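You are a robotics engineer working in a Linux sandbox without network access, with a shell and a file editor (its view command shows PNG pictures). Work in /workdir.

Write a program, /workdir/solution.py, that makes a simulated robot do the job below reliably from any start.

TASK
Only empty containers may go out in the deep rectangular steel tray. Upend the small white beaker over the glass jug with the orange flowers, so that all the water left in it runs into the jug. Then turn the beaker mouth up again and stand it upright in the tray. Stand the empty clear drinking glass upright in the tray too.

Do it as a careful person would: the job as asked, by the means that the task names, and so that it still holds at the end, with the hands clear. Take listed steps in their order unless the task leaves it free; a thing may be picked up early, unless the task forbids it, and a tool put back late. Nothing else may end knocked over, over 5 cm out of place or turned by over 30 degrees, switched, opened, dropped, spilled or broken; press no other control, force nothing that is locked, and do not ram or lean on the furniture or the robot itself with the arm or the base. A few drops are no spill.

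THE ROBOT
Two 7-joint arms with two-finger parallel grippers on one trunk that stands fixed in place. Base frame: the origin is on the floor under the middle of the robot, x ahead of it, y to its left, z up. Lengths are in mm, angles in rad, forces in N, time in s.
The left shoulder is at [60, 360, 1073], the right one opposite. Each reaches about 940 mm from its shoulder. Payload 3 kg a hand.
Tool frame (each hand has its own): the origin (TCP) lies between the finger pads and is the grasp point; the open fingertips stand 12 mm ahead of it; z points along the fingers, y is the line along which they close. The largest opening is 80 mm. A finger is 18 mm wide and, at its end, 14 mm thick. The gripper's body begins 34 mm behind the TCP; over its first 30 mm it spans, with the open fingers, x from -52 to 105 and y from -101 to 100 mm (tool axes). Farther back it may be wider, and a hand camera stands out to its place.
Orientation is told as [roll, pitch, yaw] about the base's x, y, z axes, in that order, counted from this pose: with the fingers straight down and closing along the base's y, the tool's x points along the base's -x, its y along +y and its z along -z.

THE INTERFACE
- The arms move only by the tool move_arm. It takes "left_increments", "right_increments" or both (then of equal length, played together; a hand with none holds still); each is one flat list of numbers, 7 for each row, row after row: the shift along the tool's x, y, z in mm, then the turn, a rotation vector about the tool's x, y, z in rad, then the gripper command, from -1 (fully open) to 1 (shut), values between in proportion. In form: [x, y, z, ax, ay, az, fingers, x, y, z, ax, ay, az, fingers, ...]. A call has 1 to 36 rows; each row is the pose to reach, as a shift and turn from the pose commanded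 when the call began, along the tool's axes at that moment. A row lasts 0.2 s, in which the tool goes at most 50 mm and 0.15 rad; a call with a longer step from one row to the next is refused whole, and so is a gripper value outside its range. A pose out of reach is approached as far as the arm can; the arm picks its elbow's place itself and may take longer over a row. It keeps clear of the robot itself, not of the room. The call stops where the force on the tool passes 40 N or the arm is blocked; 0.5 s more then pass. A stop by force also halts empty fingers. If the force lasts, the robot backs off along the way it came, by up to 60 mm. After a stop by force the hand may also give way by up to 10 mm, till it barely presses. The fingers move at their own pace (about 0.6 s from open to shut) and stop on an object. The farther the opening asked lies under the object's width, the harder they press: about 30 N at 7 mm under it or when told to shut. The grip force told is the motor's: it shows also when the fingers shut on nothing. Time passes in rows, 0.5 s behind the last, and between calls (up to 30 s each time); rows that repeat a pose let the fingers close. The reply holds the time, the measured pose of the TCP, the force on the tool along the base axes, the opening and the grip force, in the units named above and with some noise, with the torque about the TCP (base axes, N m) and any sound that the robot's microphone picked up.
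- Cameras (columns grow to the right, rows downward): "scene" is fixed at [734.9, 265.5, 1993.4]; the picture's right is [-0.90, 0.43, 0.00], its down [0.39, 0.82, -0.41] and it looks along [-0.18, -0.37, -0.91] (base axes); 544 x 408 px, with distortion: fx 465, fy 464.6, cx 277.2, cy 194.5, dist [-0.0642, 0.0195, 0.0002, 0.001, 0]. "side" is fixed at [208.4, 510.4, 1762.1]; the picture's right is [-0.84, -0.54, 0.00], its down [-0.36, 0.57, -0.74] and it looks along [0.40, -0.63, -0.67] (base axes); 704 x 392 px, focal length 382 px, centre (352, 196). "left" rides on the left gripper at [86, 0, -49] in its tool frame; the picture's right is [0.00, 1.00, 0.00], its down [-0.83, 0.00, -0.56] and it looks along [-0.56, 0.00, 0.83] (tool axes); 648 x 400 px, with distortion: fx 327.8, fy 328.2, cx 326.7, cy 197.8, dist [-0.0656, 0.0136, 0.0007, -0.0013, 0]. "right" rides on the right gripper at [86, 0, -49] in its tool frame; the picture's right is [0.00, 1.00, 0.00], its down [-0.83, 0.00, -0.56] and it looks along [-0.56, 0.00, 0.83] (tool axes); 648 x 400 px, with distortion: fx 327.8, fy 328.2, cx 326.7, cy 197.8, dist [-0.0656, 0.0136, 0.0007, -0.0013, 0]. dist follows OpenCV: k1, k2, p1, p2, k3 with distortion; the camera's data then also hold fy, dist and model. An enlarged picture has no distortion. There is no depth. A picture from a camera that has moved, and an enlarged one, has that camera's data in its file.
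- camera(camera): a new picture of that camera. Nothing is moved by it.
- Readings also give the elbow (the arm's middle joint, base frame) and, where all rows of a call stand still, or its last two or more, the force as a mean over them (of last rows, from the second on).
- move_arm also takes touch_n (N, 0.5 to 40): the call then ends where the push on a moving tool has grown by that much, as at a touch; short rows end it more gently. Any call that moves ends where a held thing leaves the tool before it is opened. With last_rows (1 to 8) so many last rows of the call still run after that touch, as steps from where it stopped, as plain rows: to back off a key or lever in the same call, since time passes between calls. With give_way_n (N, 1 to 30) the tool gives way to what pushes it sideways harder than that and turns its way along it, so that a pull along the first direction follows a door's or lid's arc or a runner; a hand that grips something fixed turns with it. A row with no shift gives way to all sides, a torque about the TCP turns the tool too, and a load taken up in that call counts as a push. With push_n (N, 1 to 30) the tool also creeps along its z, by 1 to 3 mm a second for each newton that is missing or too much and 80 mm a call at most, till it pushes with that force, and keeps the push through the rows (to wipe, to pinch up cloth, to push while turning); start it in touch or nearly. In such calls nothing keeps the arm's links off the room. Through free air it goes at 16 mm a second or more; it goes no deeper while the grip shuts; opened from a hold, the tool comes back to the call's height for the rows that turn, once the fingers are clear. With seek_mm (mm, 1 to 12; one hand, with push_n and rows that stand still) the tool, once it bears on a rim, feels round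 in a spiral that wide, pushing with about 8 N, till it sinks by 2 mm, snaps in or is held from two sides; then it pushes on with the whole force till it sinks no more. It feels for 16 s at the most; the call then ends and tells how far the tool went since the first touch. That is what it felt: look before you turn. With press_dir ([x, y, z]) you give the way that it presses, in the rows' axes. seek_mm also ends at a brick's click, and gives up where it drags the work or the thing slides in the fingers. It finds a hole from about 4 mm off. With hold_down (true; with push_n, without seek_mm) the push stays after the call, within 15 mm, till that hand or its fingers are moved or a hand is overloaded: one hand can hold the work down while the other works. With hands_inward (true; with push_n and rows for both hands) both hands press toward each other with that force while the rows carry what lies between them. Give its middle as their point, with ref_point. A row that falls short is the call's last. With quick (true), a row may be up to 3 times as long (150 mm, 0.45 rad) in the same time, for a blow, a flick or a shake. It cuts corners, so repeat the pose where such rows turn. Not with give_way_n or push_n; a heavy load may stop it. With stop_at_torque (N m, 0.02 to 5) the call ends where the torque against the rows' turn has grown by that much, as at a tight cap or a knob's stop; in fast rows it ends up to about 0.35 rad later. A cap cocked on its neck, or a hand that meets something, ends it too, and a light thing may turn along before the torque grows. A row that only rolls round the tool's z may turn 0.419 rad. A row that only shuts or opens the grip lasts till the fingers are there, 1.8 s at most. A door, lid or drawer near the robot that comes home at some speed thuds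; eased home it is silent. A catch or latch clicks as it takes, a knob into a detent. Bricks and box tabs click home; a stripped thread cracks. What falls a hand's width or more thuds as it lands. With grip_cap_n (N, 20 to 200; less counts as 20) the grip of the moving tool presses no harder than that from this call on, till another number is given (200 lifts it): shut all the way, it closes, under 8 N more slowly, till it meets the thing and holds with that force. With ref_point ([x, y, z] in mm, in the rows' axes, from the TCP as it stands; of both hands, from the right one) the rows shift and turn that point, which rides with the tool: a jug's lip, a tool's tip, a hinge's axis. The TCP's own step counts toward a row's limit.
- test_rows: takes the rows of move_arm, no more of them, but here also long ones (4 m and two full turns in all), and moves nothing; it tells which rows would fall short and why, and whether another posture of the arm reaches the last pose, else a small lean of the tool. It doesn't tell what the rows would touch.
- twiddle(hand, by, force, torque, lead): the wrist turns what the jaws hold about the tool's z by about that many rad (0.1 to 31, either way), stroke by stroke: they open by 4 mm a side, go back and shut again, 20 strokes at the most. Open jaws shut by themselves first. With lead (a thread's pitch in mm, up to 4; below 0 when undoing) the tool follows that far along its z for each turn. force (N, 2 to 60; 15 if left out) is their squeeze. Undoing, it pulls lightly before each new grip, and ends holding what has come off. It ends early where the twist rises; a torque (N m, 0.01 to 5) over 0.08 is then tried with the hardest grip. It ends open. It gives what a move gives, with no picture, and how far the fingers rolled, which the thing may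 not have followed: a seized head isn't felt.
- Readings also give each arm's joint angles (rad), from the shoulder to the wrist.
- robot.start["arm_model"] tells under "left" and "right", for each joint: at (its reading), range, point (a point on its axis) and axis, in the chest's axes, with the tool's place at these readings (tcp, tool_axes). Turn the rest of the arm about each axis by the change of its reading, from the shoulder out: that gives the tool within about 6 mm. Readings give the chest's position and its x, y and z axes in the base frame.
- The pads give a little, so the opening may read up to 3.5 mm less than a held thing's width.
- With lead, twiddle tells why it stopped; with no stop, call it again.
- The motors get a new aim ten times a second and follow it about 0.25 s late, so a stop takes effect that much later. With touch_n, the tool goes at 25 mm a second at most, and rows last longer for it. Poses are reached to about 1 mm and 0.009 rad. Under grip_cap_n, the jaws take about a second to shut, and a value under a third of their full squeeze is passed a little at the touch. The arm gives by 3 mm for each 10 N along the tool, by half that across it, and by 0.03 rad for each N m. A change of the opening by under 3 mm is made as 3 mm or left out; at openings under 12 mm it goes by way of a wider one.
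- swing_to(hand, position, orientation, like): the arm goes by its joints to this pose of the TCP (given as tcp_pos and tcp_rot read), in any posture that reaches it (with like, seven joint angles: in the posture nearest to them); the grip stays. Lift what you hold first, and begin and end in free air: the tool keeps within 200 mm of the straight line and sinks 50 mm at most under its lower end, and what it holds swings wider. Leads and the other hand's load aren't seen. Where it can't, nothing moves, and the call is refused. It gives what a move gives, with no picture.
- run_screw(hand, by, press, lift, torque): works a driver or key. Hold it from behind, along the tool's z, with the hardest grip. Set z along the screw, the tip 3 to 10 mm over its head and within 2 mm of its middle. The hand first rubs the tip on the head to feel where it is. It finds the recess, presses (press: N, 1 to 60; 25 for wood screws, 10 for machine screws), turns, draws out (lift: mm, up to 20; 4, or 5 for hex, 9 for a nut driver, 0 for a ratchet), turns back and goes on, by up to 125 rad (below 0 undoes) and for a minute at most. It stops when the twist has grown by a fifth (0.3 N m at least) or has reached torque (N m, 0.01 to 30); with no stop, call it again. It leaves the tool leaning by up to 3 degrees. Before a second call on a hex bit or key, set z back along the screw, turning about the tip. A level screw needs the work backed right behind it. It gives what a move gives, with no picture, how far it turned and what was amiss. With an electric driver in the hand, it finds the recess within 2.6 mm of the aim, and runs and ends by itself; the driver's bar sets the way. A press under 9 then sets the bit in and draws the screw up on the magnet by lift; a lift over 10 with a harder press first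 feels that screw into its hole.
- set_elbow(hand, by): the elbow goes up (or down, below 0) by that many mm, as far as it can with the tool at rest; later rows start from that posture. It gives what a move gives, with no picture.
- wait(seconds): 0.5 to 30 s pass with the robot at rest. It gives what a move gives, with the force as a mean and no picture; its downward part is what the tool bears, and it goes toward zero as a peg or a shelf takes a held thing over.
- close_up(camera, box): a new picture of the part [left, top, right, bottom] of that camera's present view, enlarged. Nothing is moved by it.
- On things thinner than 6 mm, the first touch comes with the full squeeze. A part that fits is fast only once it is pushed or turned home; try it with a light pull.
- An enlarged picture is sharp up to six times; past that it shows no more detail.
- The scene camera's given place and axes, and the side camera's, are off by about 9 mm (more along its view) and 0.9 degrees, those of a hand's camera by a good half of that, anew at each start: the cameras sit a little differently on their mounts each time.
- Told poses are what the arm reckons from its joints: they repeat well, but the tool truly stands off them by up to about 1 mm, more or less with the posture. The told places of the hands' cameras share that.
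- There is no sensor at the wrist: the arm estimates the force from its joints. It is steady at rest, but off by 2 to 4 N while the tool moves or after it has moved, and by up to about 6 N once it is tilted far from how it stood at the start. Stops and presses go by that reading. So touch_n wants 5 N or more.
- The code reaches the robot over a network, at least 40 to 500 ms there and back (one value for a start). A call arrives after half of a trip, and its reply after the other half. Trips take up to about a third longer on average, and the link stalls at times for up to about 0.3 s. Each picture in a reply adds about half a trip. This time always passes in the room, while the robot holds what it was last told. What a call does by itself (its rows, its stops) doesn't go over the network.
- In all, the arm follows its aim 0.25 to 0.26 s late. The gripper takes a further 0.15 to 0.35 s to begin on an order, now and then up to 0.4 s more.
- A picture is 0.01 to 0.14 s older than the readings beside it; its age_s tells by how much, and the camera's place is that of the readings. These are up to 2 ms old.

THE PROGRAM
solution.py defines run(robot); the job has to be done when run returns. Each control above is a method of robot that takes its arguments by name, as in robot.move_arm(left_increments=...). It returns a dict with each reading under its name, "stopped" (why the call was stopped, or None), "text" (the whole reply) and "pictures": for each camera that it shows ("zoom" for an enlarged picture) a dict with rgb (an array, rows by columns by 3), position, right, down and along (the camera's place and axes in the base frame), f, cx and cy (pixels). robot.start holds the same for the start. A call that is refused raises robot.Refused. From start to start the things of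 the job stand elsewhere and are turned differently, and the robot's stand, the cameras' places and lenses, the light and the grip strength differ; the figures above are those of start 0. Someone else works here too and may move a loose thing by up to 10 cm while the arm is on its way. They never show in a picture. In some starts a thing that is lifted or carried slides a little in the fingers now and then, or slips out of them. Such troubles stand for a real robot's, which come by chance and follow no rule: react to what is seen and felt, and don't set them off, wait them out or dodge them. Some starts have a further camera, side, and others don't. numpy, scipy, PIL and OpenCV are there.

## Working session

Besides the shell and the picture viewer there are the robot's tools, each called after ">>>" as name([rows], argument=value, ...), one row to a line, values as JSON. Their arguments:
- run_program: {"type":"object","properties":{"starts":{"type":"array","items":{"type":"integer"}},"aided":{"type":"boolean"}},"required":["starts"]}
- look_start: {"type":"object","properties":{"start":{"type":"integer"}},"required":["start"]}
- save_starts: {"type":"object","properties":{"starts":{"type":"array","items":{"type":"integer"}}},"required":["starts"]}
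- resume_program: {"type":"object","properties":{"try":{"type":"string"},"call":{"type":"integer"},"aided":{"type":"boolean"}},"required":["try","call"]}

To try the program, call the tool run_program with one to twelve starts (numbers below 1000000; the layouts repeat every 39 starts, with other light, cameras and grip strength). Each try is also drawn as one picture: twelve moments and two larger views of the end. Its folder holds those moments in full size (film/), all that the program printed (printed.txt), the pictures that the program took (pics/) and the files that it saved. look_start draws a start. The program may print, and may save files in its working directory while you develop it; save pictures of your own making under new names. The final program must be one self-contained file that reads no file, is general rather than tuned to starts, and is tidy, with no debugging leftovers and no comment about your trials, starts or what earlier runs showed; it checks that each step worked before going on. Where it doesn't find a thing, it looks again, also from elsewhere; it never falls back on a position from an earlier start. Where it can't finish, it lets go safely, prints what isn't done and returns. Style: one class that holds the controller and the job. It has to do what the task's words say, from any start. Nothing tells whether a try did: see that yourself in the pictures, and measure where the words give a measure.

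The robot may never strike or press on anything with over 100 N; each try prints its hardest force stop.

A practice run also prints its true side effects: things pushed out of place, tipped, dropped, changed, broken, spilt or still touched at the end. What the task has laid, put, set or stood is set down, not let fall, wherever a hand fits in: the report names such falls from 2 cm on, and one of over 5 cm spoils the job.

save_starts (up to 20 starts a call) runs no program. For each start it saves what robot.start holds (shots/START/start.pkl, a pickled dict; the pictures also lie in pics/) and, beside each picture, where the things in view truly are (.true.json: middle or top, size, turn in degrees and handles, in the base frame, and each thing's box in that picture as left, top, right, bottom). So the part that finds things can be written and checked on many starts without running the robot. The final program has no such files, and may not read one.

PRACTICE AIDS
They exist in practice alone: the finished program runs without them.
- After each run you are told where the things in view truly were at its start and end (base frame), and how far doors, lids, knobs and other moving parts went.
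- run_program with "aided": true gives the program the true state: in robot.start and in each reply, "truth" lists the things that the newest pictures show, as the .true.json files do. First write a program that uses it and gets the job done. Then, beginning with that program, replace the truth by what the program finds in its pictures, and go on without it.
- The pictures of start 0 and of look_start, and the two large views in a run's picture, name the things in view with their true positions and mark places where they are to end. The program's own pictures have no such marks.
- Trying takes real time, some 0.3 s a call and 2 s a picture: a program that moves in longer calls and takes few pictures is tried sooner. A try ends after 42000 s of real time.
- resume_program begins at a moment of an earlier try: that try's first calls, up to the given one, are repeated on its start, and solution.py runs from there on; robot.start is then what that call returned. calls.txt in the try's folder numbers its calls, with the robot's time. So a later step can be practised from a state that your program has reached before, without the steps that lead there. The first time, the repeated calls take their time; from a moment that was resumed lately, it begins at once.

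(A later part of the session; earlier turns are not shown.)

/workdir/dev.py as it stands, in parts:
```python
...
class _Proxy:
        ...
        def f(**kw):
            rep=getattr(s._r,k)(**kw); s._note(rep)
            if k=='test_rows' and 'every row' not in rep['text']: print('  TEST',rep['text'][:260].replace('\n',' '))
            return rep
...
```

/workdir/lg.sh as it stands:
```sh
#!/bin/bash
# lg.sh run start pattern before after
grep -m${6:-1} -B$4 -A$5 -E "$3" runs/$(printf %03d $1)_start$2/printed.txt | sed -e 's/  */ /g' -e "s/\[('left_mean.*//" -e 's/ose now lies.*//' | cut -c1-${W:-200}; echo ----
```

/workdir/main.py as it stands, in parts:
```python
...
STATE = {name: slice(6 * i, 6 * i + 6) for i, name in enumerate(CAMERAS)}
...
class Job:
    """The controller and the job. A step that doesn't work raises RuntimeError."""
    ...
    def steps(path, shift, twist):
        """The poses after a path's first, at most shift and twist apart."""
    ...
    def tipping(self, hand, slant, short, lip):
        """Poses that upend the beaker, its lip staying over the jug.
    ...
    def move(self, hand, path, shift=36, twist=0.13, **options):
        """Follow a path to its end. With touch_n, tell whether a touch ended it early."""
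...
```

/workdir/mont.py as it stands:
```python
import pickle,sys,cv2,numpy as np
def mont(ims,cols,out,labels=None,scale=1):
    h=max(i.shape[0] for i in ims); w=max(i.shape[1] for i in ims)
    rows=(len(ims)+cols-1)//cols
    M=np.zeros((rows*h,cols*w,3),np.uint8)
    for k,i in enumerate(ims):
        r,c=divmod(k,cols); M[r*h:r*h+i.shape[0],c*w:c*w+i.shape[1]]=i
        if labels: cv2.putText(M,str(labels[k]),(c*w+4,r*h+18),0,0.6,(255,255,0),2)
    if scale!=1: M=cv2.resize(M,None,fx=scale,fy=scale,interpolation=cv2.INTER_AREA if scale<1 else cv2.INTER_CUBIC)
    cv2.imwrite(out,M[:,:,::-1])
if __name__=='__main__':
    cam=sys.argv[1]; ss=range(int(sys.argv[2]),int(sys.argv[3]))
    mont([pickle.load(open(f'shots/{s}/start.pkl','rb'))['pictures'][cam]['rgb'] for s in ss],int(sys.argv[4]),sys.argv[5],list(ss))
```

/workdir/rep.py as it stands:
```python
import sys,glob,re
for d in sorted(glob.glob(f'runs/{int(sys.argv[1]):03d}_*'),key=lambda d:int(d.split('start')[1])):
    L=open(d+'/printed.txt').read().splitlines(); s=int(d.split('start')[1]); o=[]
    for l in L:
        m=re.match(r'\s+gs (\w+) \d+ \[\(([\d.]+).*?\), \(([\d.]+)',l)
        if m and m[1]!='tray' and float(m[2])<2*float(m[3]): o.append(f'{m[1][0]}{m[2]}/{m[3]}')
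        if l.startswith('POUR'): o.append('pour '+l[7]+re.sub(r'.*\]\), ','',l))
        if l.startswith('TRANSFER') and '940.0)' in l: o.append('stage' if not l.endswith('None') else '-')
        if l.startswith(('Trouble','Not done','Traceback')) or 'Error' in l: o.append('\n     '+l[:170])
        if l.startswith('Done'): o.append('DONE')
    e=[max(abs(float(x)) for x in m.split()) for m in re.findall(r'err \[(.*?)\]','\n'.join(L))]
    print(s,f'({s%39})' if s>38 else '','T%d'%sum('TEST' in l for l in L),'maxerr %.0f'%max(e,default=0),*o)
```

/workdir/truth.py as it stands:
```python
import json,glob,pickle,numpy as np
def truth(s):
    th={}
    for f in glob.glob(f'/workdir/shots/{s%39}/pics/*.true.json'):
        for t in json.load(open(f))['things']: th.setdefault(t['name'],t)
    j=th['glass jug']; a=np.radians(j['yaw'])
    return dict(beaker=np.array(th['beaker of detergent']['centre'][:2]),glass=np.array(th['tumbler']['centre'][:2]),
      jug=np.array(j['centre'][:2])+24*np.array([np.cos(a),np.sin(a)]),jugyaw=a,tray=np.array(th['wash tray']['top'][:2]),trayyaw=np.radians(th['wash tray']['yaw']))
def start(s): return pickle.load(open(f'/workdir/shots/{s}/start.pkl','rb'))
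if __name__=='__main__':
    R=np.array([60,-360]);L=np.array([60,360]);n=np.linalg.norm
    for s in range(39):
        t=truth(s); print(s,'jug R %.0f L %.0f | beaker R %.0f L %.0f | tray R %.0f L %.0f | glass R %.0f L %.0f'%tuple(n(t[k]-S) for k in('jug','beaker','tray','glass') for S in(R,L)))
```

View /workdir/start0/pics/000_scene.png

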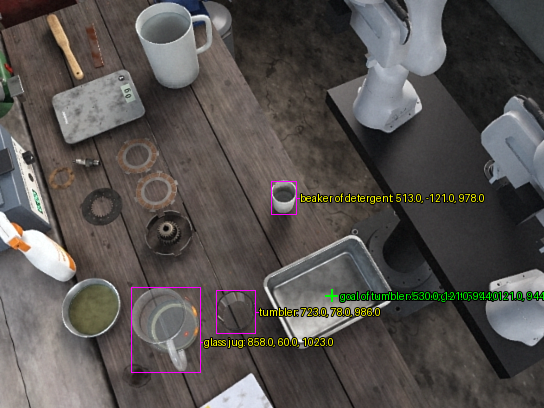

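```bash
cd /workdir && ls runs/010_start4/pics | grep png | tr '\n' ' '; echo; cat cl.py pm.py; head -30 runs/010_start4/calls.txt | cut -c1-150; cat runs/010_start4/pics/$(ls runs/010_start4/pics | grep zoom.json | head -1); ls runs/010_start4/pics | grep -c true
```

```text
000_left.png 000_right.png 000_scene.png 000_side.png 005_right.png 007_right.png 009_right.png 012_right.png 014_right.png 018_left.png 020_left.png 023_left.png 025_left.png 028_left.png 031_scene.png 032_side.png 033_zoom.png 035_zoom.png 036_zoom.png 037_zoom.png 038_zoom.png 040_zoom.png 041_zoom.png 042_zoom.png 043_zoom.png 045_zoom.png 046_zoom.png 047_zoom.png 048_zoom.png 050_zoom.png 051_zoom.png 052_zoom.png 053_zoom.png 055_zoom.png 056_zoom.png 057_zoom.png 058_zoom.png 059_zoom.png 060_zoom.png 061_zoom.png 068_zoom.png 070_zoom.png 071_zoom.png 072_zoom.png 073_zoom.png 074_zoom.png 075_zoom.png 076_zoom.png 083_zoom.png 084_zoom.png 085_zoom.png 086_zoom.png 087_zoom.png 089_zoom.png 090_zoom.png 091_zoom.png 098_zoom.png 099_zoom.png 100_zoom.png 101_zoom.png 102_zoom.png 103_zoom.png 104_zoom.png 105_zoom.png 112_zoom.png 113_zoom.png 114_zoom.png 115_zoom.png 116_zoom.png 117_zoom.png 118_zoom.png 120_zoom.png 
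import sys,glob,numpy as np,cv2
from truth import truth; from mont import mont
ims=[];lab=[]
for d in sorted(glob.glob(f'runs/{int(sys.argv[1]):03d}_*')):
    s=int(d.split('start')[1]); t=truth(s); P=np.load(d+'/clutter.npy'); H=np.zeros((125,225))
    np.maximum.at(H,(((P[:,0]-200)/8).astype(int).clip(0,124),((P[:,1]+900)/8).astype(int)),P[:,2]-940)
    im=cv2.resize(cv2.applyColorMap(H.astype('u1'),cv2.COLORMAP_TURBO)[:,:,::-1],None,fx=2,fy=2,interpolation=0); px=lambda p:(int((p[1]+900)/4),int((p[0]-200)/4))
    for k,r in (('beaker',29),('glass',40),('jug',60)): cv2.circle(im,px(t[k]),r//4,(255,255,255))
    cv2.polylines(im,[np.array([px(t['tray']+[z.real,z.imag]) for z in np.array([119+84j,119-84j,-119-84j,-119+84j])*np.exp(1j*t['trayyaw'])])],1,(255,255,255))
    ims.append(im); lab.append(s)
mont(ims,4,'v/a.png',lab)
import glob,cv2,sys
from mont import mont
d=glob.glob(f'runs/{int(sys.argv[1]):03d}_*')[0]
fs=sorted(glob.glob(d+'/pics/'+(sys.argv[2] if len(sys.argv)>2 else '*')+'.png'))
if len(sys.argv)>3: fs=eval('fs['+sys.argv[3]+']')
mont([cv2.imread(f)[:,:,::-1] for f in fs],3 if len(fs)<=15 else 4,'v/a.png',[f.split('/')[-1] for f in fs],1 if len(fs)<=15 else .72)
1 2.5 s move_arm
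2 4.6 s move_arm
3 5.8 s move_arm
4 6.2 s camera
5 7.6 s move_arm
6 7.9 s camera
7 9.3 s move_arm
8 9.7 s camera
9 14.1 s move_arm
10 14.4 s camera
11 18.6 s move_arm
12 18.9 s camera
13 26.3 s move_arm
14 27.5 s move_arm
15 27.9 s camera
16 29.3 s move_arm
17 29.6 s camera
18 31.3 s move_arm
19 31.6 s camera
20 36.0 s move_arm
21 36.4 s camera
22 40.4 s move_arm
23 40.7 s camera
24 48.2 s move_arm
25 48.5 s camera
26 49.0 s camera
27 79.5 s close_up
28 80.4 s close_up
29 81.2 s close_up
30 82.1 s close_up
{"position": [215.3, -344.8, 1479.0], "right": [-0.1933, 0.9812, 0.0048], "down": [0.8122, 0.1572, 0.5618], "along": [0.5505, 0.1124, -0.8272], "f": 776.5, "cx": -50.3, "cy": 34.0, "age_s": 0.04}0
```

```bash
cd /workdir && python3 rep.py 10; python3 cl.py 10
```

```text
4  T0 maxerr 2 - - - pour IPOUR RAISED 
     Trouble: no hand can bring the beaker over the jug. - - - pour IPOUR RAISED 
     Trouble: no hand can bring the beaker over the jug. - - - pour IPOUR RAISED 
     Trouble: no hand can bring the beaker over the jug. - - - pour IPOUR RAISED 
     Trouble: no hand can bring the beaker over the jug. - - - pour IPOUR RAISED 
     Trouble: no hand can bring the beaker over the jug. 
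     Not done: emptying the beaker into the jug; standing the beaker in the tray; standing the glass in the tray.
5  T0 maxerr 3 pour r(0.4, 0)) DONE
7  T0 maxerr 2 pour r(0.4, 0)) 
     Trouble: the beaker is not in the fingers. DONE
9  T6 maxerr 3 pour l(0.75, 0)) DONE
10  T0 maxerr 3 pour r(0.3, 6)) DONE
14  T0 maxerr 4 pour r(-0.75, 0)) DONE
19  T0 maxerr 2 j1.63/0.91 stage pour l(-0.3, 12)) 
     Trouble: the beaker is not seen where it was expected. DONE
20  T8 maxerr 3 pour r(0.4, 0)) DONE
22  T0 maxerr 5 pour l(-0.4, 0)) 
     Trouble: the left arm stopped: stopped in row 17 (left hand): the arm was blocked (forearm on something outside); the commanded pose is now the measured one. pour l(-0.4, 0)) DONE
23  T0 maxerr 124 stage pour r(0.4, 0)) 
     Trouble: the beaker is not in the fingers. DONE
28  T0 maxerr 2 stage pour l(-0.4, 0)) 
     Trouble: the glass is not seen where it was expected. DONE
36  T8 maxerr 3 pour r(0.4, 0)) 
     Trouble: the beaker is not seen where it was expected. 
     Trouble: no hand can bring the beaker into the tray. 
     Trouble: no hand can bring the beaker into the tray. 
     Trouble: no hand can bring the beaker into the tray. 
     Trouble: no hand can bring the beaker into the tray. 
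     Not done: standing the beaker in the tray; standing the glass in the tray.
```

View /workdir/v/a.png

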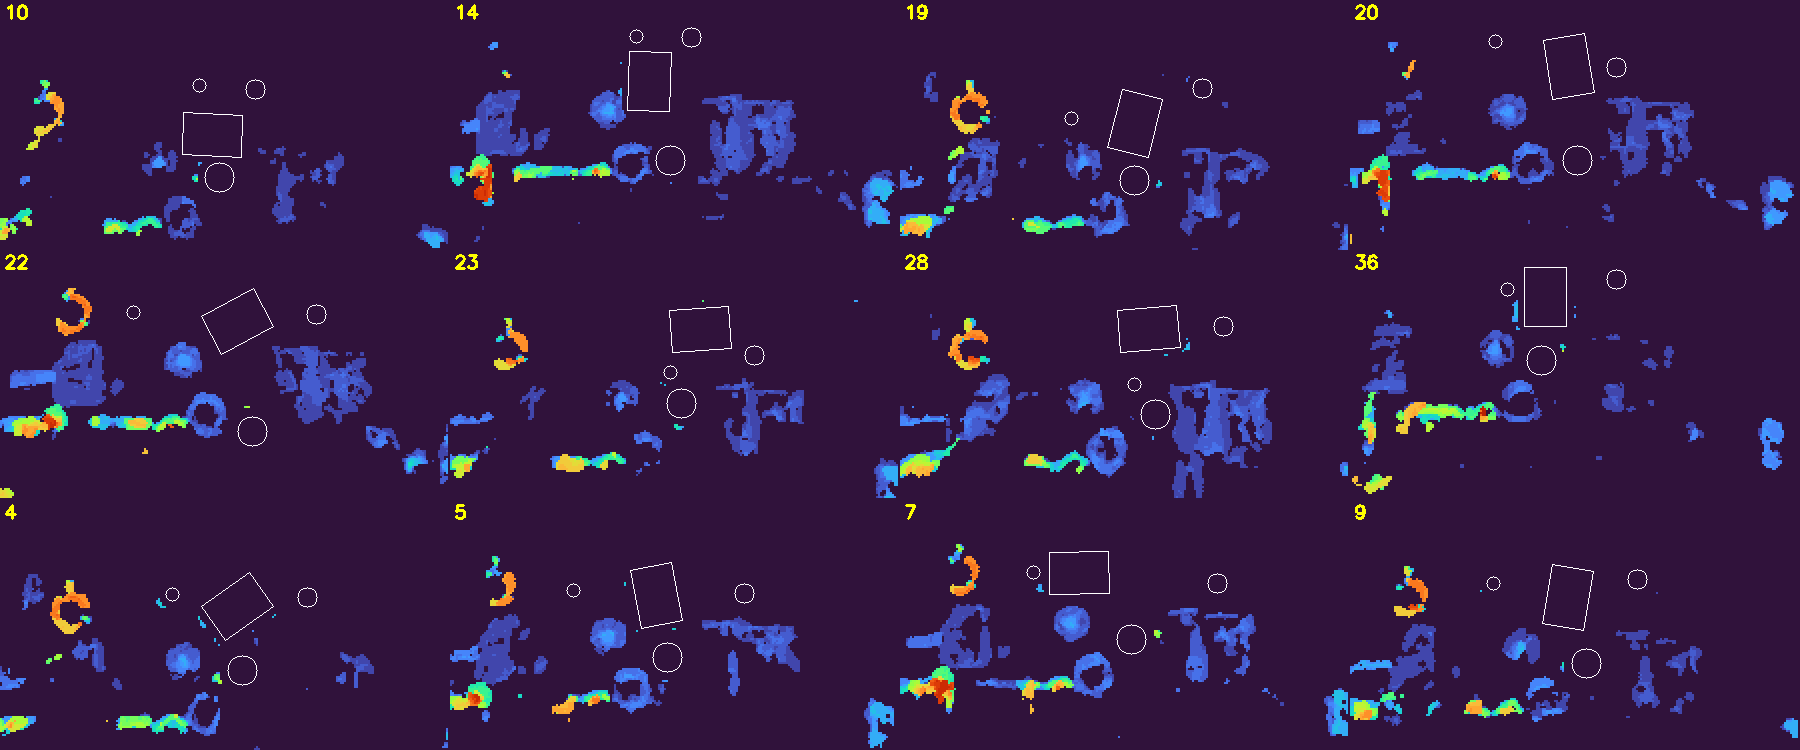

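```bash
cd /workdir && cat qs.py; W=190 ./lg.sh 10 22 POUR 0 42; python3 - <<'E'
from truth import start
s=start(0); import numpy as np
np.set_printoptions(precision=2,suppress=True,linewidth=200)
for h in ('left','right'): print(h,{k:np.array(v).tolist() for k,v in s['arm_model'][h].items() if k in('range','point')})
E
```

```text
import sys,re
for s in sys.argv[2:]:
    L=open(f'runs/{int(sys.argv[1]):03d}_start{s}/printed.txt').read().splitlines(); i=next(k for k,l in enumerate(L) if l.startswith('POUR')); print(s,re.sub(' +',' ',L[i]))
    M=[l for l in L[i:] if l.startswith('  mv')]
    for k in (0,1,4,6,8,9,10,12,14,15):
        if k<len(M): print('  ',k,re.sub(' +',' ',re.sub(r' F .*','',M[k][9:])))
POUR ('left', array([ 449.6 , -364.99, 991.99, -1.33, 0.25, -3.14]), (-0.4, 0))
 mv 121 l [ 435.67 -308.55 1250. -1.33 0.25 -2.36] e1.2 q [ 0.14 0.57 1.25 1.7 0.88 -0.18 0.97] F [6.2, -3.7, 0.6] w 80.1 
 mv 123 l [ 435.67 -308.55 1086.99 -1.33 0.25 -3.14] e1.4 q [ 0.09 1.24 1.54 1.83 0.6 -0.57 1.39] F [6.4, -6.1, 2.4] w 80.1 
 gs beaker le, [(0.78, 448, -366), (0.13, 459, -418), (0.13, 457, -314)]
BEL beaker sup 0.75 [ 448.88 -367.59] err [-0.12 0.41] yaw 0
 mv 125 l [ 434.03 -307.38 1006.83 -1.33 0.25 -3.14] e0.5 q [ 0.16 1.15 1.18 1.9 0.02 -0.57 2.07] F [5.1, -4.3, 1.3] w 80.1 
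 gs beaker le, [(0.77, 447, -366), (0.17, 437, -344), (0.02, 452, -388)]
BEL beaker sup 0.76 [ 447.79 -366.97] err [-1.21 1.03] yaw 0
 mv 127 l [ 432.93 -306.77 1006.83 -1.33 0.25 -3.14] e0.3 q [ 0.15 1.16 1.19 1.91 0.01 -0.57 2.07] F [5.3, -5.0, 1.0] w 80.1 
 mv 130 l [ 446.86 -363.21 991.99 -1.33 0.25 -3.14] e0.6 q [ 0.29 1.35 1.3 1.62 0.24 -0.5 1.69] F [5.6, -4.1, 0.2] w 80.1 
 mv 132 l [ 446.86 -363.21 991.99 -1.33 0.25 -3.14] e0.5 q [ 0.29 1.35 1.3 1.62 0.24 -0.5 1.7 ] F [5.7, -4.1, 0.0] w 54.6 
 mv 140 l [ 914.72 138.6 1230. -0.68 0.25 -3.14] e2.9 q [-0.14 0.79 0.68 1.1 0.76 0.22 1.86] F [4.6, -3.7, 1.2] w 54.6 
 gs jug sc, [(0.43, 931, 115), (0.08, 965, 153), (0.05, 916, 166)]
 gs jug sc,si, [(0.64, 922, 105), (0.08, 965, 153), (0.05, 866, 142)]
BEL jug sup 0.55 [922.04 106.24] err [-4.34 -4.16] yaw 0
 mv 143 l [ 945.35 134.69 1230. -0.69 0.25 -2.75] e0.5 q [-0.02 0.96 0.59 0.79 0.55 0.34 1.68] F [5.0, -3.7, 2.3] w 54.6 
 mv 150 l [ 939.02 126.96 1230. -0.69 0.23 -1.18] e0.3 q [-0.17 1.02 0.92 0.9 0.12 0.24 0.28] F [5.5, -2.7, 1.8] w 54.4 
 mv 155 l [ 922.3 115.4 1249.5 -0.69 -0.04 -0.2 ] e0.0 q [-0.32 1.29 1.44 1.04 -0.34 -0.03 -0.75] F [6.8, -3.3, 3.4] w 54.4 RAISED mething outside); the commanded pose is now the measured on
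Trouble: the left arm stopped: stopped in row 17 (left hand): the arm was blocked (forearm on something outside); the commanded pose is now the measured one.
 mv 167 l [ 446.86 -363.21 1230. -1.33 0.25 -3.14] e2.1 q [ 0.51 0.62 0.91 1.44 1.05 -0.11 1.63] F [4.9, -4.7, 1.3] w 54.4 [('hardest press of base, trunk or arm so far', '39 N'), ('stops so
 mv 170 l [ 446.86 -363.21 1016.99 -1.33 0.25 -3.14] e1.2 q [ 0.27 1.4 1.45 1.59 0.47 -0.52 1.37] F [5.8, -4.0, 0.5] w 54.4 [('hardest press of base, trunk or arm so far', '39 N'), ('stops s
 mv 174 l [ 447.3 -363.1 992.1 -1.33 0.25 -3.14] e0.0 q [ 0.27 1.46 1.45 1.59 0.41 -0.53 1.36] F [5.9, -4.9, 1.5] w 54.4 True 
 mv 176 l [ 447.3 -363.1 992.1 -1.33 0.25 -3.14] e0.0 q [ 0.27 1.46 1.45 1.59 0.41 -0.53 1.36] F [5.8, -4.7, 1.4] w 80.1 
 mv 187 l [ 300. 330. 1430. -0.2 1.57 -0. ] e1.6 q [ 0.85 -0.75 -0.28 1.71 -0.23 2.15 0.32] F [0.4, -0.6, 0.7] w 80.1 [('hardest press of base, trunk or arm so far', '39 N'), ('stops so far'
 gs jug ri,le,sc,si, [(1.62, 920, 110), (0.37, 938, 8), (0.21, 967, 199)]
BEL jug sup 1.29 [921.91 107.75] err [-4.48 -2.65] yaw 0
 gs beaker ri,sc,si, [(2.15, 450, -368), (0.43, 570, -298), (0.2, 323, -484)]
BEL beaker sup 2.04 [ 449.78 -368.03] err [ 0.78 -0.03] yaw 0
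TIP [('left', -0.4, 0)]
POUR ('left', array([ 448.86, -364.27, 991.99, -1.33, 0.25, -3.14]), (-0.4, 0))
 mv 201 l [ 434.95 -307.82 1250. -1.33 0.25 -2.36] e0.4 q [1.01 0.27 0.12 1.59 1.72 0.2 0.55] F [5.2, -3.2, 0.6] w 80.1 [('hardest press of base, trunk or arm so far', '39 N'), ('stops so fa
 mv 203 l [ 434.95 -307.82 1086.99 -1.33 0.25 -3.14] e0.6 q [0.99 0.41 0.09 1.68 2.4 0.35 0.61] F [6.6, -5.9, 0.5] w 80.1 [('hardest press of base, trunk or arm so far', '39 N'), ('stops so 
 gs beaker le, [(0.78, 449, -367), (0.14, 457, -314), (0.13, 459, -419)]
BEL beaker sup 0.77 [ 449.3 -367.88] err [0.3 0.12] yaw 0
 mv 205 l [ 434.47 -307.67 1006.83 -1.33 0.25 -3.14] e1.1 q [0.98 0.52 0.07 1.72 2.52 0.47 0.46] F [5.2, -3.9, 1.2] w 80.1 [('hardest press of base, trunk or arm so far', '39 N'), ('stops so
 gs beaker le, [(0.77, 448, -367), (0.01, 419, -412), (0.01, 449, -313)]
BEL beaker sup 0.77 [ 448.81 -367.76] err [-0.19 0.24] yaw 0
 mv 207 l [ 433.98 -307.55 1006.83 -1.33 0.25 -3.14] e0.6 q [0.98 0.52 0.07 1.72 2.53 0.48 0.45] F [6.1, -4.2, 0.5] w 80.1 [('hardest press of base, trunk or arm so far', '39 N'), ('stops so
 mv 210 l [ 447.88 -364. 991.99 -1.33 0.25 -3.14] e0.9 q [1.02 0.71 0.08 1.44 2.48 0.38 0.52] F [6.3, -4.5, 0.8] w 80.1 [('hardest press of base, trunk or arm so far', '39 N'), ('stops so fa
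 mv 212 l [ 447.88 -364. 991.99 -1.33 0.25 -3.14] e0.6 q [1.02 0.71 0.08 1.44 2.48 0.38 0.52] F [6.3, -4.5, 0.7] w 54.2 
 mv 220 l [ 915.32 136.13 1230. -0.68 0.25 -3.14] e0.7 q [ 0.36 0.73 -0.2 1.02 1.48 0.49 1.69] F [5.3, -2.1, 2.3] w 54.2 [('hardest press of base, trunk or arm so far', '39 N'), ('stops so f
 gs jug sc, [(0.45, 929, 120), (0.08, 911, 166), (0.07, 965, 153)]
 gs jug sc,si, [(0.46, 921, 109), (0.08, 911, 166), (0.07, 965, 153)]
----
left {'range': [[-2.86234, 2.86234], [-1.72788, 1.72788], [-2.86234, 2.86234], [0.10472, 3.03687], [-2.86234, 2.86234], [-0.57596, 3.12414], [-3.64774, 2.07694]], 'point': [[60.0, 360.0, 0.0], [60.0, 360.0, 0.0], [-53.1, 392.9, 293.2], [17.2, 362.3, 323.8], [274.1, 243.0, 595.8], [274.1, 243.0, 595.8], [354.4, 207.2, 488.7]]}
right {'range': [[-2.86234, 2.86234], [-1.72788, 1.72788], [-2.86234, 2.86234], [0.10472, 3.03687], [-2.86234, 2.86234], [-0.57596, 3.12414], [-3.64774, 2.07694]], 'point': [[60.0, -360.0, 0.0], [60.0, -360.0, 0.0], [-37.9, -391.3, 298.8], [30.6, -353.7, 325.2], [304.7, -194.7, 557.3], [304.7, -194.7, 557.3], [381.4, -151.4, 450.4]]}
```

```bash
cd /workdir && ls runs/010_start22 runs/010_start22/film; grep -n -m3 "RAISED" runs/010_start22/printed.txt | cut -c1-900; grep -m1 "hardest press" runs/010_start22/printed.txt | cut -c1-900; python3 - <<'E'
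import cv2,glob
from mont import mont
fs=sorted(glob.glob('runs/010_start22/film/*'))
print(len(fs))
mont([cv2.imread(f)[:,:,::-1] for f in ['runs/010_start22/pics/000_scene.png','runs/010_start22/pics/000_side.png']+[f for f in fs if f.endswith(('png','jpg'))][4:8]],3,'v/a.png',list('abcdef'))
E
```

```text
runs/010_start22:
calls.txt
clutter.npy
film
film.png
pics
printed.txt
solution.py

runs/010_start22/film:
00_0s.png
01_25s.png
02_46s.png
03_84s.png
04_102s.png
05_127s.png
06_150s.png
07_183s.png
08_230s.png
09_271s.png
10_303s.png
11_344s.png
45:  mv 155 l [ 922.3   115.4  1249.5    -0.69   -0.04   -0.2 ] e0.0 q [-0.32  1.29  1.44  1.04 -0.34 -0.03 -0.75] F [6.8, -3.3, 3.4] w 54.4 RAISED mething outside); the commanded pose is now the measured one [('the left forearm leant on something, up to 40 N', ''), ('hardest press of base, trunk or arm so far', '39 N'), ('stops so far', 1), ('stopped in row 17 (left hand)', 'the arm was blocked (forearm on something outside); the commanded pose is now the measured one')]
  mv 155 l [ 922.3   115.4  1249.5    -0.69   -0.04   -0.2 ] e0.0 q [-0.32  1.29  1.44  1.04 -0.34 -0.03 -0.75] F [6.8, -3.3, 3.4] w 54.4 RAISED mething outside); the commanded pose is now the measured one [('the left forearm leant on something, up to 40 N', ''), ('hardest press of base, trunk or arm so far', '39 N'), ('stops so far', 1), ('stopped in row 17 (left hand)', 'the arm was blocked (forearm on something outside); the commanded pose is now the measured one')]
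12
```

View /workdir/v/a.png

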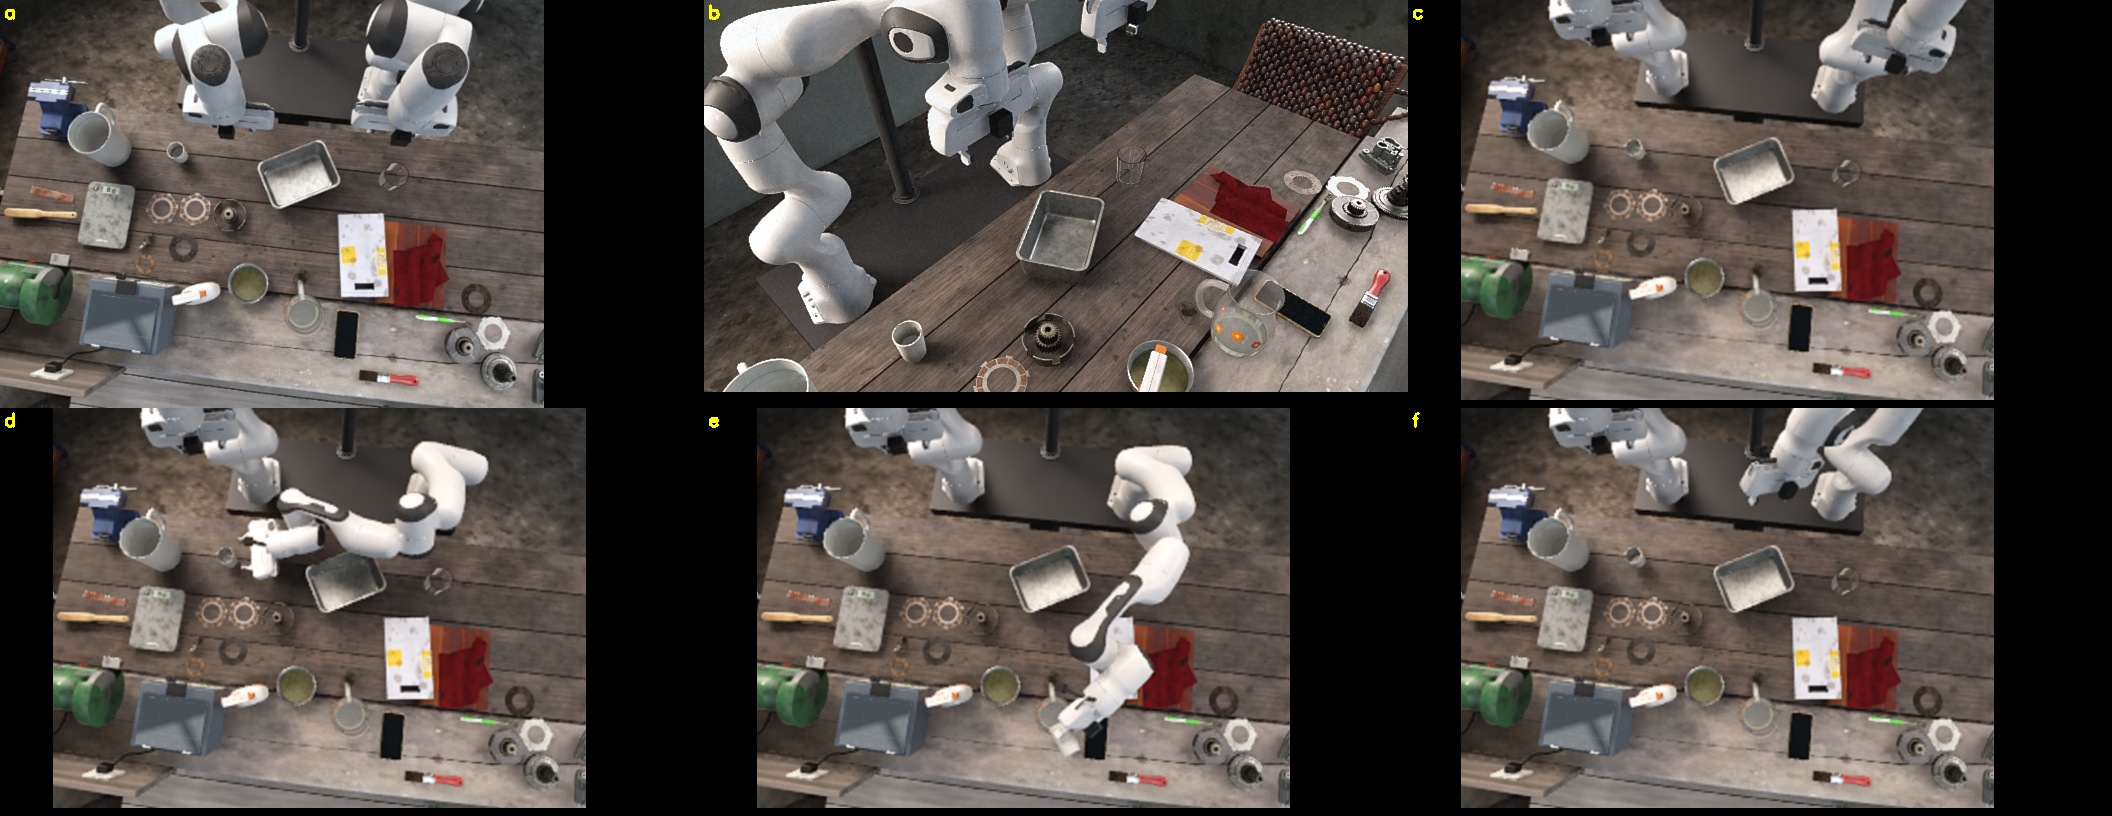

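```bash
cd /workdir && awk '$2>140 && $2<170' runs/010_start22/calls.txt; cat exp_base.py | head -40; cat runs/010_start22/pics/000_side.json; cat runs/010_start22/pics/000_scene.json
```

```text
63 140.1 s move_arm
64 140.4 s close_up
65 140.8 s close_up
66 142.8 s move_arm
67 150.2 s move_arm
68 155.1 s move_arm
69 163.1 s move_arm
70 167.1 s move_arm
import numpy as np
from scipy.spatial.transform import Rotation as Rot
np.set_printoptions(precision=2,suppress=True,linewidth=200)
R0=np.diag([-1.,1,-1])
def rv(v): return Rot.from_rotvec(v).as_matrix()
def side(az,dip,roll=0):
    z=np.array([np.cos(az)*np.cos(dip),np.sin(az)*np.cos(dip),-np.sin(dip)]); y=np.array([np.sin(az),-np.cos(az),0])
    return np.stack([np.cross(y,z),y,z],1)@rv([0,0,roll])
def top(yaw): return rv([0,0,yaw])@R0
class B:
    def __init__(s,robot):
        s.r=robot; s.s=robot.start; s.g={'left':-1,'right':-1}
    def pose(s,h): return np.array(s.s[h+'_tcp_pos']),Rot.from_euler('xyz',s.s[h+'_tcp_rot']).as_matrix()@R0
    def log(s,h,t=''):
        print(t,s.s['time_s'],s.s[h+'_tcp_pos'],'q',s.s[h+'_joint angles'],'F',s.s[h+'_wrist_force'],'w',s.s[h+'_gripper_width'],s.s[h+'_gripper_force'],s.s['stopped'],[(k,v) for k,v in s.s.items() if k not in s.r.start and 'joints allow' not in k])
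    def go(s,h,way,g=None,mm=40,rad=.12,t='',**kw):
        if g is not None: s.g[h]=g
        p,R=s.pose(h); pts=[]
        for p1,R1 in way:
            p1=np.array(p1,float); w=Rot.from_matrix(R.T@R1).as_rotvec(); n=max(1,int(np.ceil(max(np.linalg.norm(p1-p)/mm,np.linalg.norm(w)/rad))))
            pts+=[(p+(p1-p)*k/n,R@rv(w*k/n)) for k in range(1,n+1)]; p,R=p1,R1
        for i in range(0,len(pts),36):
            p,R=s.pose(h); rows=[]
            for p1,R1 in pts[i:i+36]: rows+=[*(R.T@(p1-p)),*Rot.from_matrix(R.T@R1).as_rotvec(),s.g[h]]
            s.s=s.r.move_arm(**{h+'_increments':[float(x) for x in rows]},**kw)
            if s.s['stopped']: break
        s.log(h,t)
    def grip(s,h,g):
        s.g[h]=g; s.s=s.r.move_arm(**{h+'_increments':[0,0,0,0,0,0,g]*2}); s.log(h,'grip')
    def swing(s,h,p,R,like):
        s.s=s.r.swing_to(hand=h,position=[float(x) for x in p],orientation=Rot.from_matrix(R@R0.T).as_euler('xyz').tolist(),like=like); s.log(h,'swing')
    def zoom(s,cam,c,sz,p=None):
        p=p or s.r.start['pictures'][cam]
        d=np.array(c)-p['position']; z=d@p['along']
        u=p['cx']+p['f']*(d@p['right'])/z; v=p['cy']+p['f']*(d@p['down'])/z; h=sz*p['f']/z
        H,W=p['rgb'].shape[:2]
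        r=s.r.close_up(camera=cam,box=[max(0,int(u-h)),max(0,int(v-h)),min(W,int(u+h)),min(H,int(v+h))]); return r
    def th(s,n,r=None): return next((t for t in (r or s.r.start)['truth'] if t['name'].startswith(n)),None)
{"position": [1038.3, -565.5, 1910.6], "right": [0.7376, 0.6752, 0.0], "down": [0.4681, -0.5113, -0.7208], "along": [-0.4867, 0.5316, -0.6932], "f": 511.4, "cx": 352.0, "cy": 196.0, "age_s": 0.02}{"position": [785.1, 36.5, 2202.5], "right": [-0.1254, 0.9921, 0.0], "down": [0.9731, 0.123, -0.1948], "along": [-0.1932, -0.0244, -0.9808], "f": 376.9, "cx": 277.2, "cy": 194.5, "fy": 376.6, "dist": [-0.0642, 0.0195, 0.0002, 0.001, 0], "model": "radial", "age_s": 0.04}
```

```bash
cd /workdir && cp main.py old/main_010.py && (cat main.py; cat <<'E'

def run(robot):
    np.set_printoptions(precision=2,suppress=True,linewidth=200)
    print([k for k in robot.start], list(robot.start.get('pictures',{})))
    j=Job.__new__(Job); j.robot=robot; j.reading=robot.start; j.opening={'left':0}; j.held=None
    j.mean=np.zeros(32); j.mean[STATE['jug']]=[922.04,106.24]
    j.from_shoulder=lambda h,p:(np.hypot(p[0]-60,p[1]-360),np.arctan2(p[1]-360,p[0]-60))
    tip=j.tipping('left',-.4,0,23); j.pose={'left':tip[5]}
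    for p in j.steps(tip[5:]+tip[-1:]*3,36,.2):
        try: j.move('left',[p],twist=.1)
        except RuntimeError as e: print(e); print(j.reading['text']); break
        print(p,np.array(j.reading['left_joint angles']),j.reading['left_elbow'],j.reading['left_wrist_force'])
    robot.camera(camera='side'); robot.camera(camera='scene')
E
) > solution.py
```

```text
(no output)
```

>>> resume_program(try="010_start22", call=67, aided=true)

```text
start 22: the program ran to its end; ended at 162 s after 10 calls; force stops 0; side effects: detergent cup tipped; detergent cup is still touched; picture: runs/012_start22/film.png
truly, at the start (base frame, mm): beaker of detergent middle [449.0, -368.0, 978.0], turned -82.0 degrees; glass jug middle [903.0, 105.0, 1023.0], turned 13.0 degrees; wash tray top [486.0, 50.0, 944.0], turned -62.0 degrees; tumbler middle [457.0, 364.0, 986.0], turned -52.0 degrees; steel wash tray middle [486.0, 50.0, 977.0], turned -62.0 degrees; empty clutch basket middle [640.0, -165.0, 966.0], turned -90.0 degrees
truly, at the end (base frame, mm): beaker of detergent middle [929.0, 111.0, 1262.0], turned -36.0 degrees; glass jug middle [903.0, 105.0, 1023.0], turned 13.0 degrees; wash tray top [486.0, 50.0, 944.0], turned -62.0 degrees; tumbler middle [457.0, 363.0, 986.0], turned -51.0 degrees; degreaser spray trigger middle [887.0, -181.0, 1165.0], turned to -0.0 degrees (shut 0.0, open 20.0); phone middle [981.0, 256.0, 945.0], turned -90.0 degrees; oil dish middle [855.0, -75.0, 957.0], turned -90.0 degrees; degreaser spray middle [900.0, -215.0, 1075.0], turned -70.0 degrees; white carrier bag middle [718.0, 288.0, 952.0]
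truly, parts that move: degreaser spray trigger turns from 0 (shut) to 20 (open) degrees: -0 at the start, -0 to -0 on the way, -0 at the end; parts scale tare button slides from 0 (shut) to 2 (open) mm: -0 at the start, -0 to -0 on the way, -0 at the end; start key of the bath slides from 0 (shut) to 2 (open) mm: -0 at the start, -0 to -0 on the way, -0 at the end
cp_rot', 'left_wrist_force', 'left_torque', 'left_gripper_width', 'left_gripper_force', 'left_joint angles', 'left_elbow', 'right_tcp_pos', 'right_tcp_rot', 'right_wrist_force', 'right_torque', 'right_gripper_width', 'right_gripper_force', 'right_joint angles', 'right_elbow', "left joints allow a turn about the tool's z of", 'chest position', 'chest axes', 'truth', 'pictures', 'arm_model'] []
[ 937.69  125.35 1230.     -0.69    0.2    -1.05] [-0.2   1.05  0.99  0.93  0.08  0.19  0.13] [364.0, 352.1, 1191.9] [5.0, -2.8, 1.6]
[ 936.36  123.72 1230.     -0.69    0.16   -0.92] [-0.22  1.08  1.06  0.94  0.04  0.15 -0.02] [366.0, 355.0, 1185.9] [6.3, -2.6, 2.1]
[ 935.03  122.1  1230.     -0.69    0.12   -0.79] [-0.26  1.12  1.15  0.97 -0.02  0.1  -0.18] [368.2, 363.1, 1181.1] [6.0, -2.4, 2.4]
[ 933.05  119.68 1230.     -0.69    0.08   -0.65] [-0.27  1.16  1.22  0.98 -0.07  0.08 -0.31] [370.8, 365.9, 1172.0] [5.5, -3.1, 3.3]
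[ 931.06  117.25 1230.     -0.69    0.05   -0.52] [-0.29  1.21  1.29  1.   -0.14  0.03 -0.45] [372.9, 370.2, 1164.0] [5.9, -3.9, 3.4]
[ 929.07  114.83 1230.     -0.69    0.01   -0.39] [-0.3   1.26  1.36  1.01 -0.22  0.01 -0.58] [375.8, 373.1, 1153.9] [5.7, -4.0, 2.6]
[ 926.73  111.96 1230.     -0.69   -0.03   -0.26] [-0.3   1.3   1.42  1.03 -0.3  -0.03 -0.7 ] [378.0, 373.1, 1145.1] [6.7, -3.4, 2.7]
the left arm stopped: stopped in row 2 (left hand): the arm was blocked (forearm on something outside); the commanded pose is now the measured one
time_s: 160.7
left_tcp_pos: [921.8, 114.7, 1248.8]
left_tcp_rot: [-1.838, -1.4, 1.147]
left_wrist_force: [6.2, -4.1, 2.3]
left_torque: [0.12, 0.32, 0.07]
left_gripper_width: 54.4
left_gripper_force: 22.2
left_joint angles: [-0.319, 1.292, 1.44, 1.04, -0.342, -0.023, -0.759]
left_elbow: [377.1, 379.2, 1150.0]
right_tcp_pos: [300.3, -330.3, 1430.0]
right_tcp_rot: [-0.002, 0.0, 0.204]
right_wrist_force: [-2.0, -0.5, -0.1]
right_torque: [0.03, -0.46, 0.28]
right_gripper_width: 80.1
right_gripper_force: 0.1
right_joint angles: [0.286, -0.684, -0.068, 1.717, -0.051, 2.107, 0.002]
right_elbow: [-68.9, -404.1, 1370.0]
left joints allow a turn about the tool's z of: [3.316, -3.84]
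the left forearm leant on something, up to 42 N
chest position: [0.0, -0.1, 1073.2]
chest axes: [[1.0, 0.0, 0.0], [0.0, 1.0, 0.0], [0.0, 0.0, 1.0]]
hardest press of base, trunk or arm so far: 42 N
stops so far: 1
stopped in row 2 (left hand): the arm was blocked (forearm on something outside); the commanded pose is now the measured one
```

```bash
cd /workdir && python3 pm.py 12
```

```text
(no output)
```

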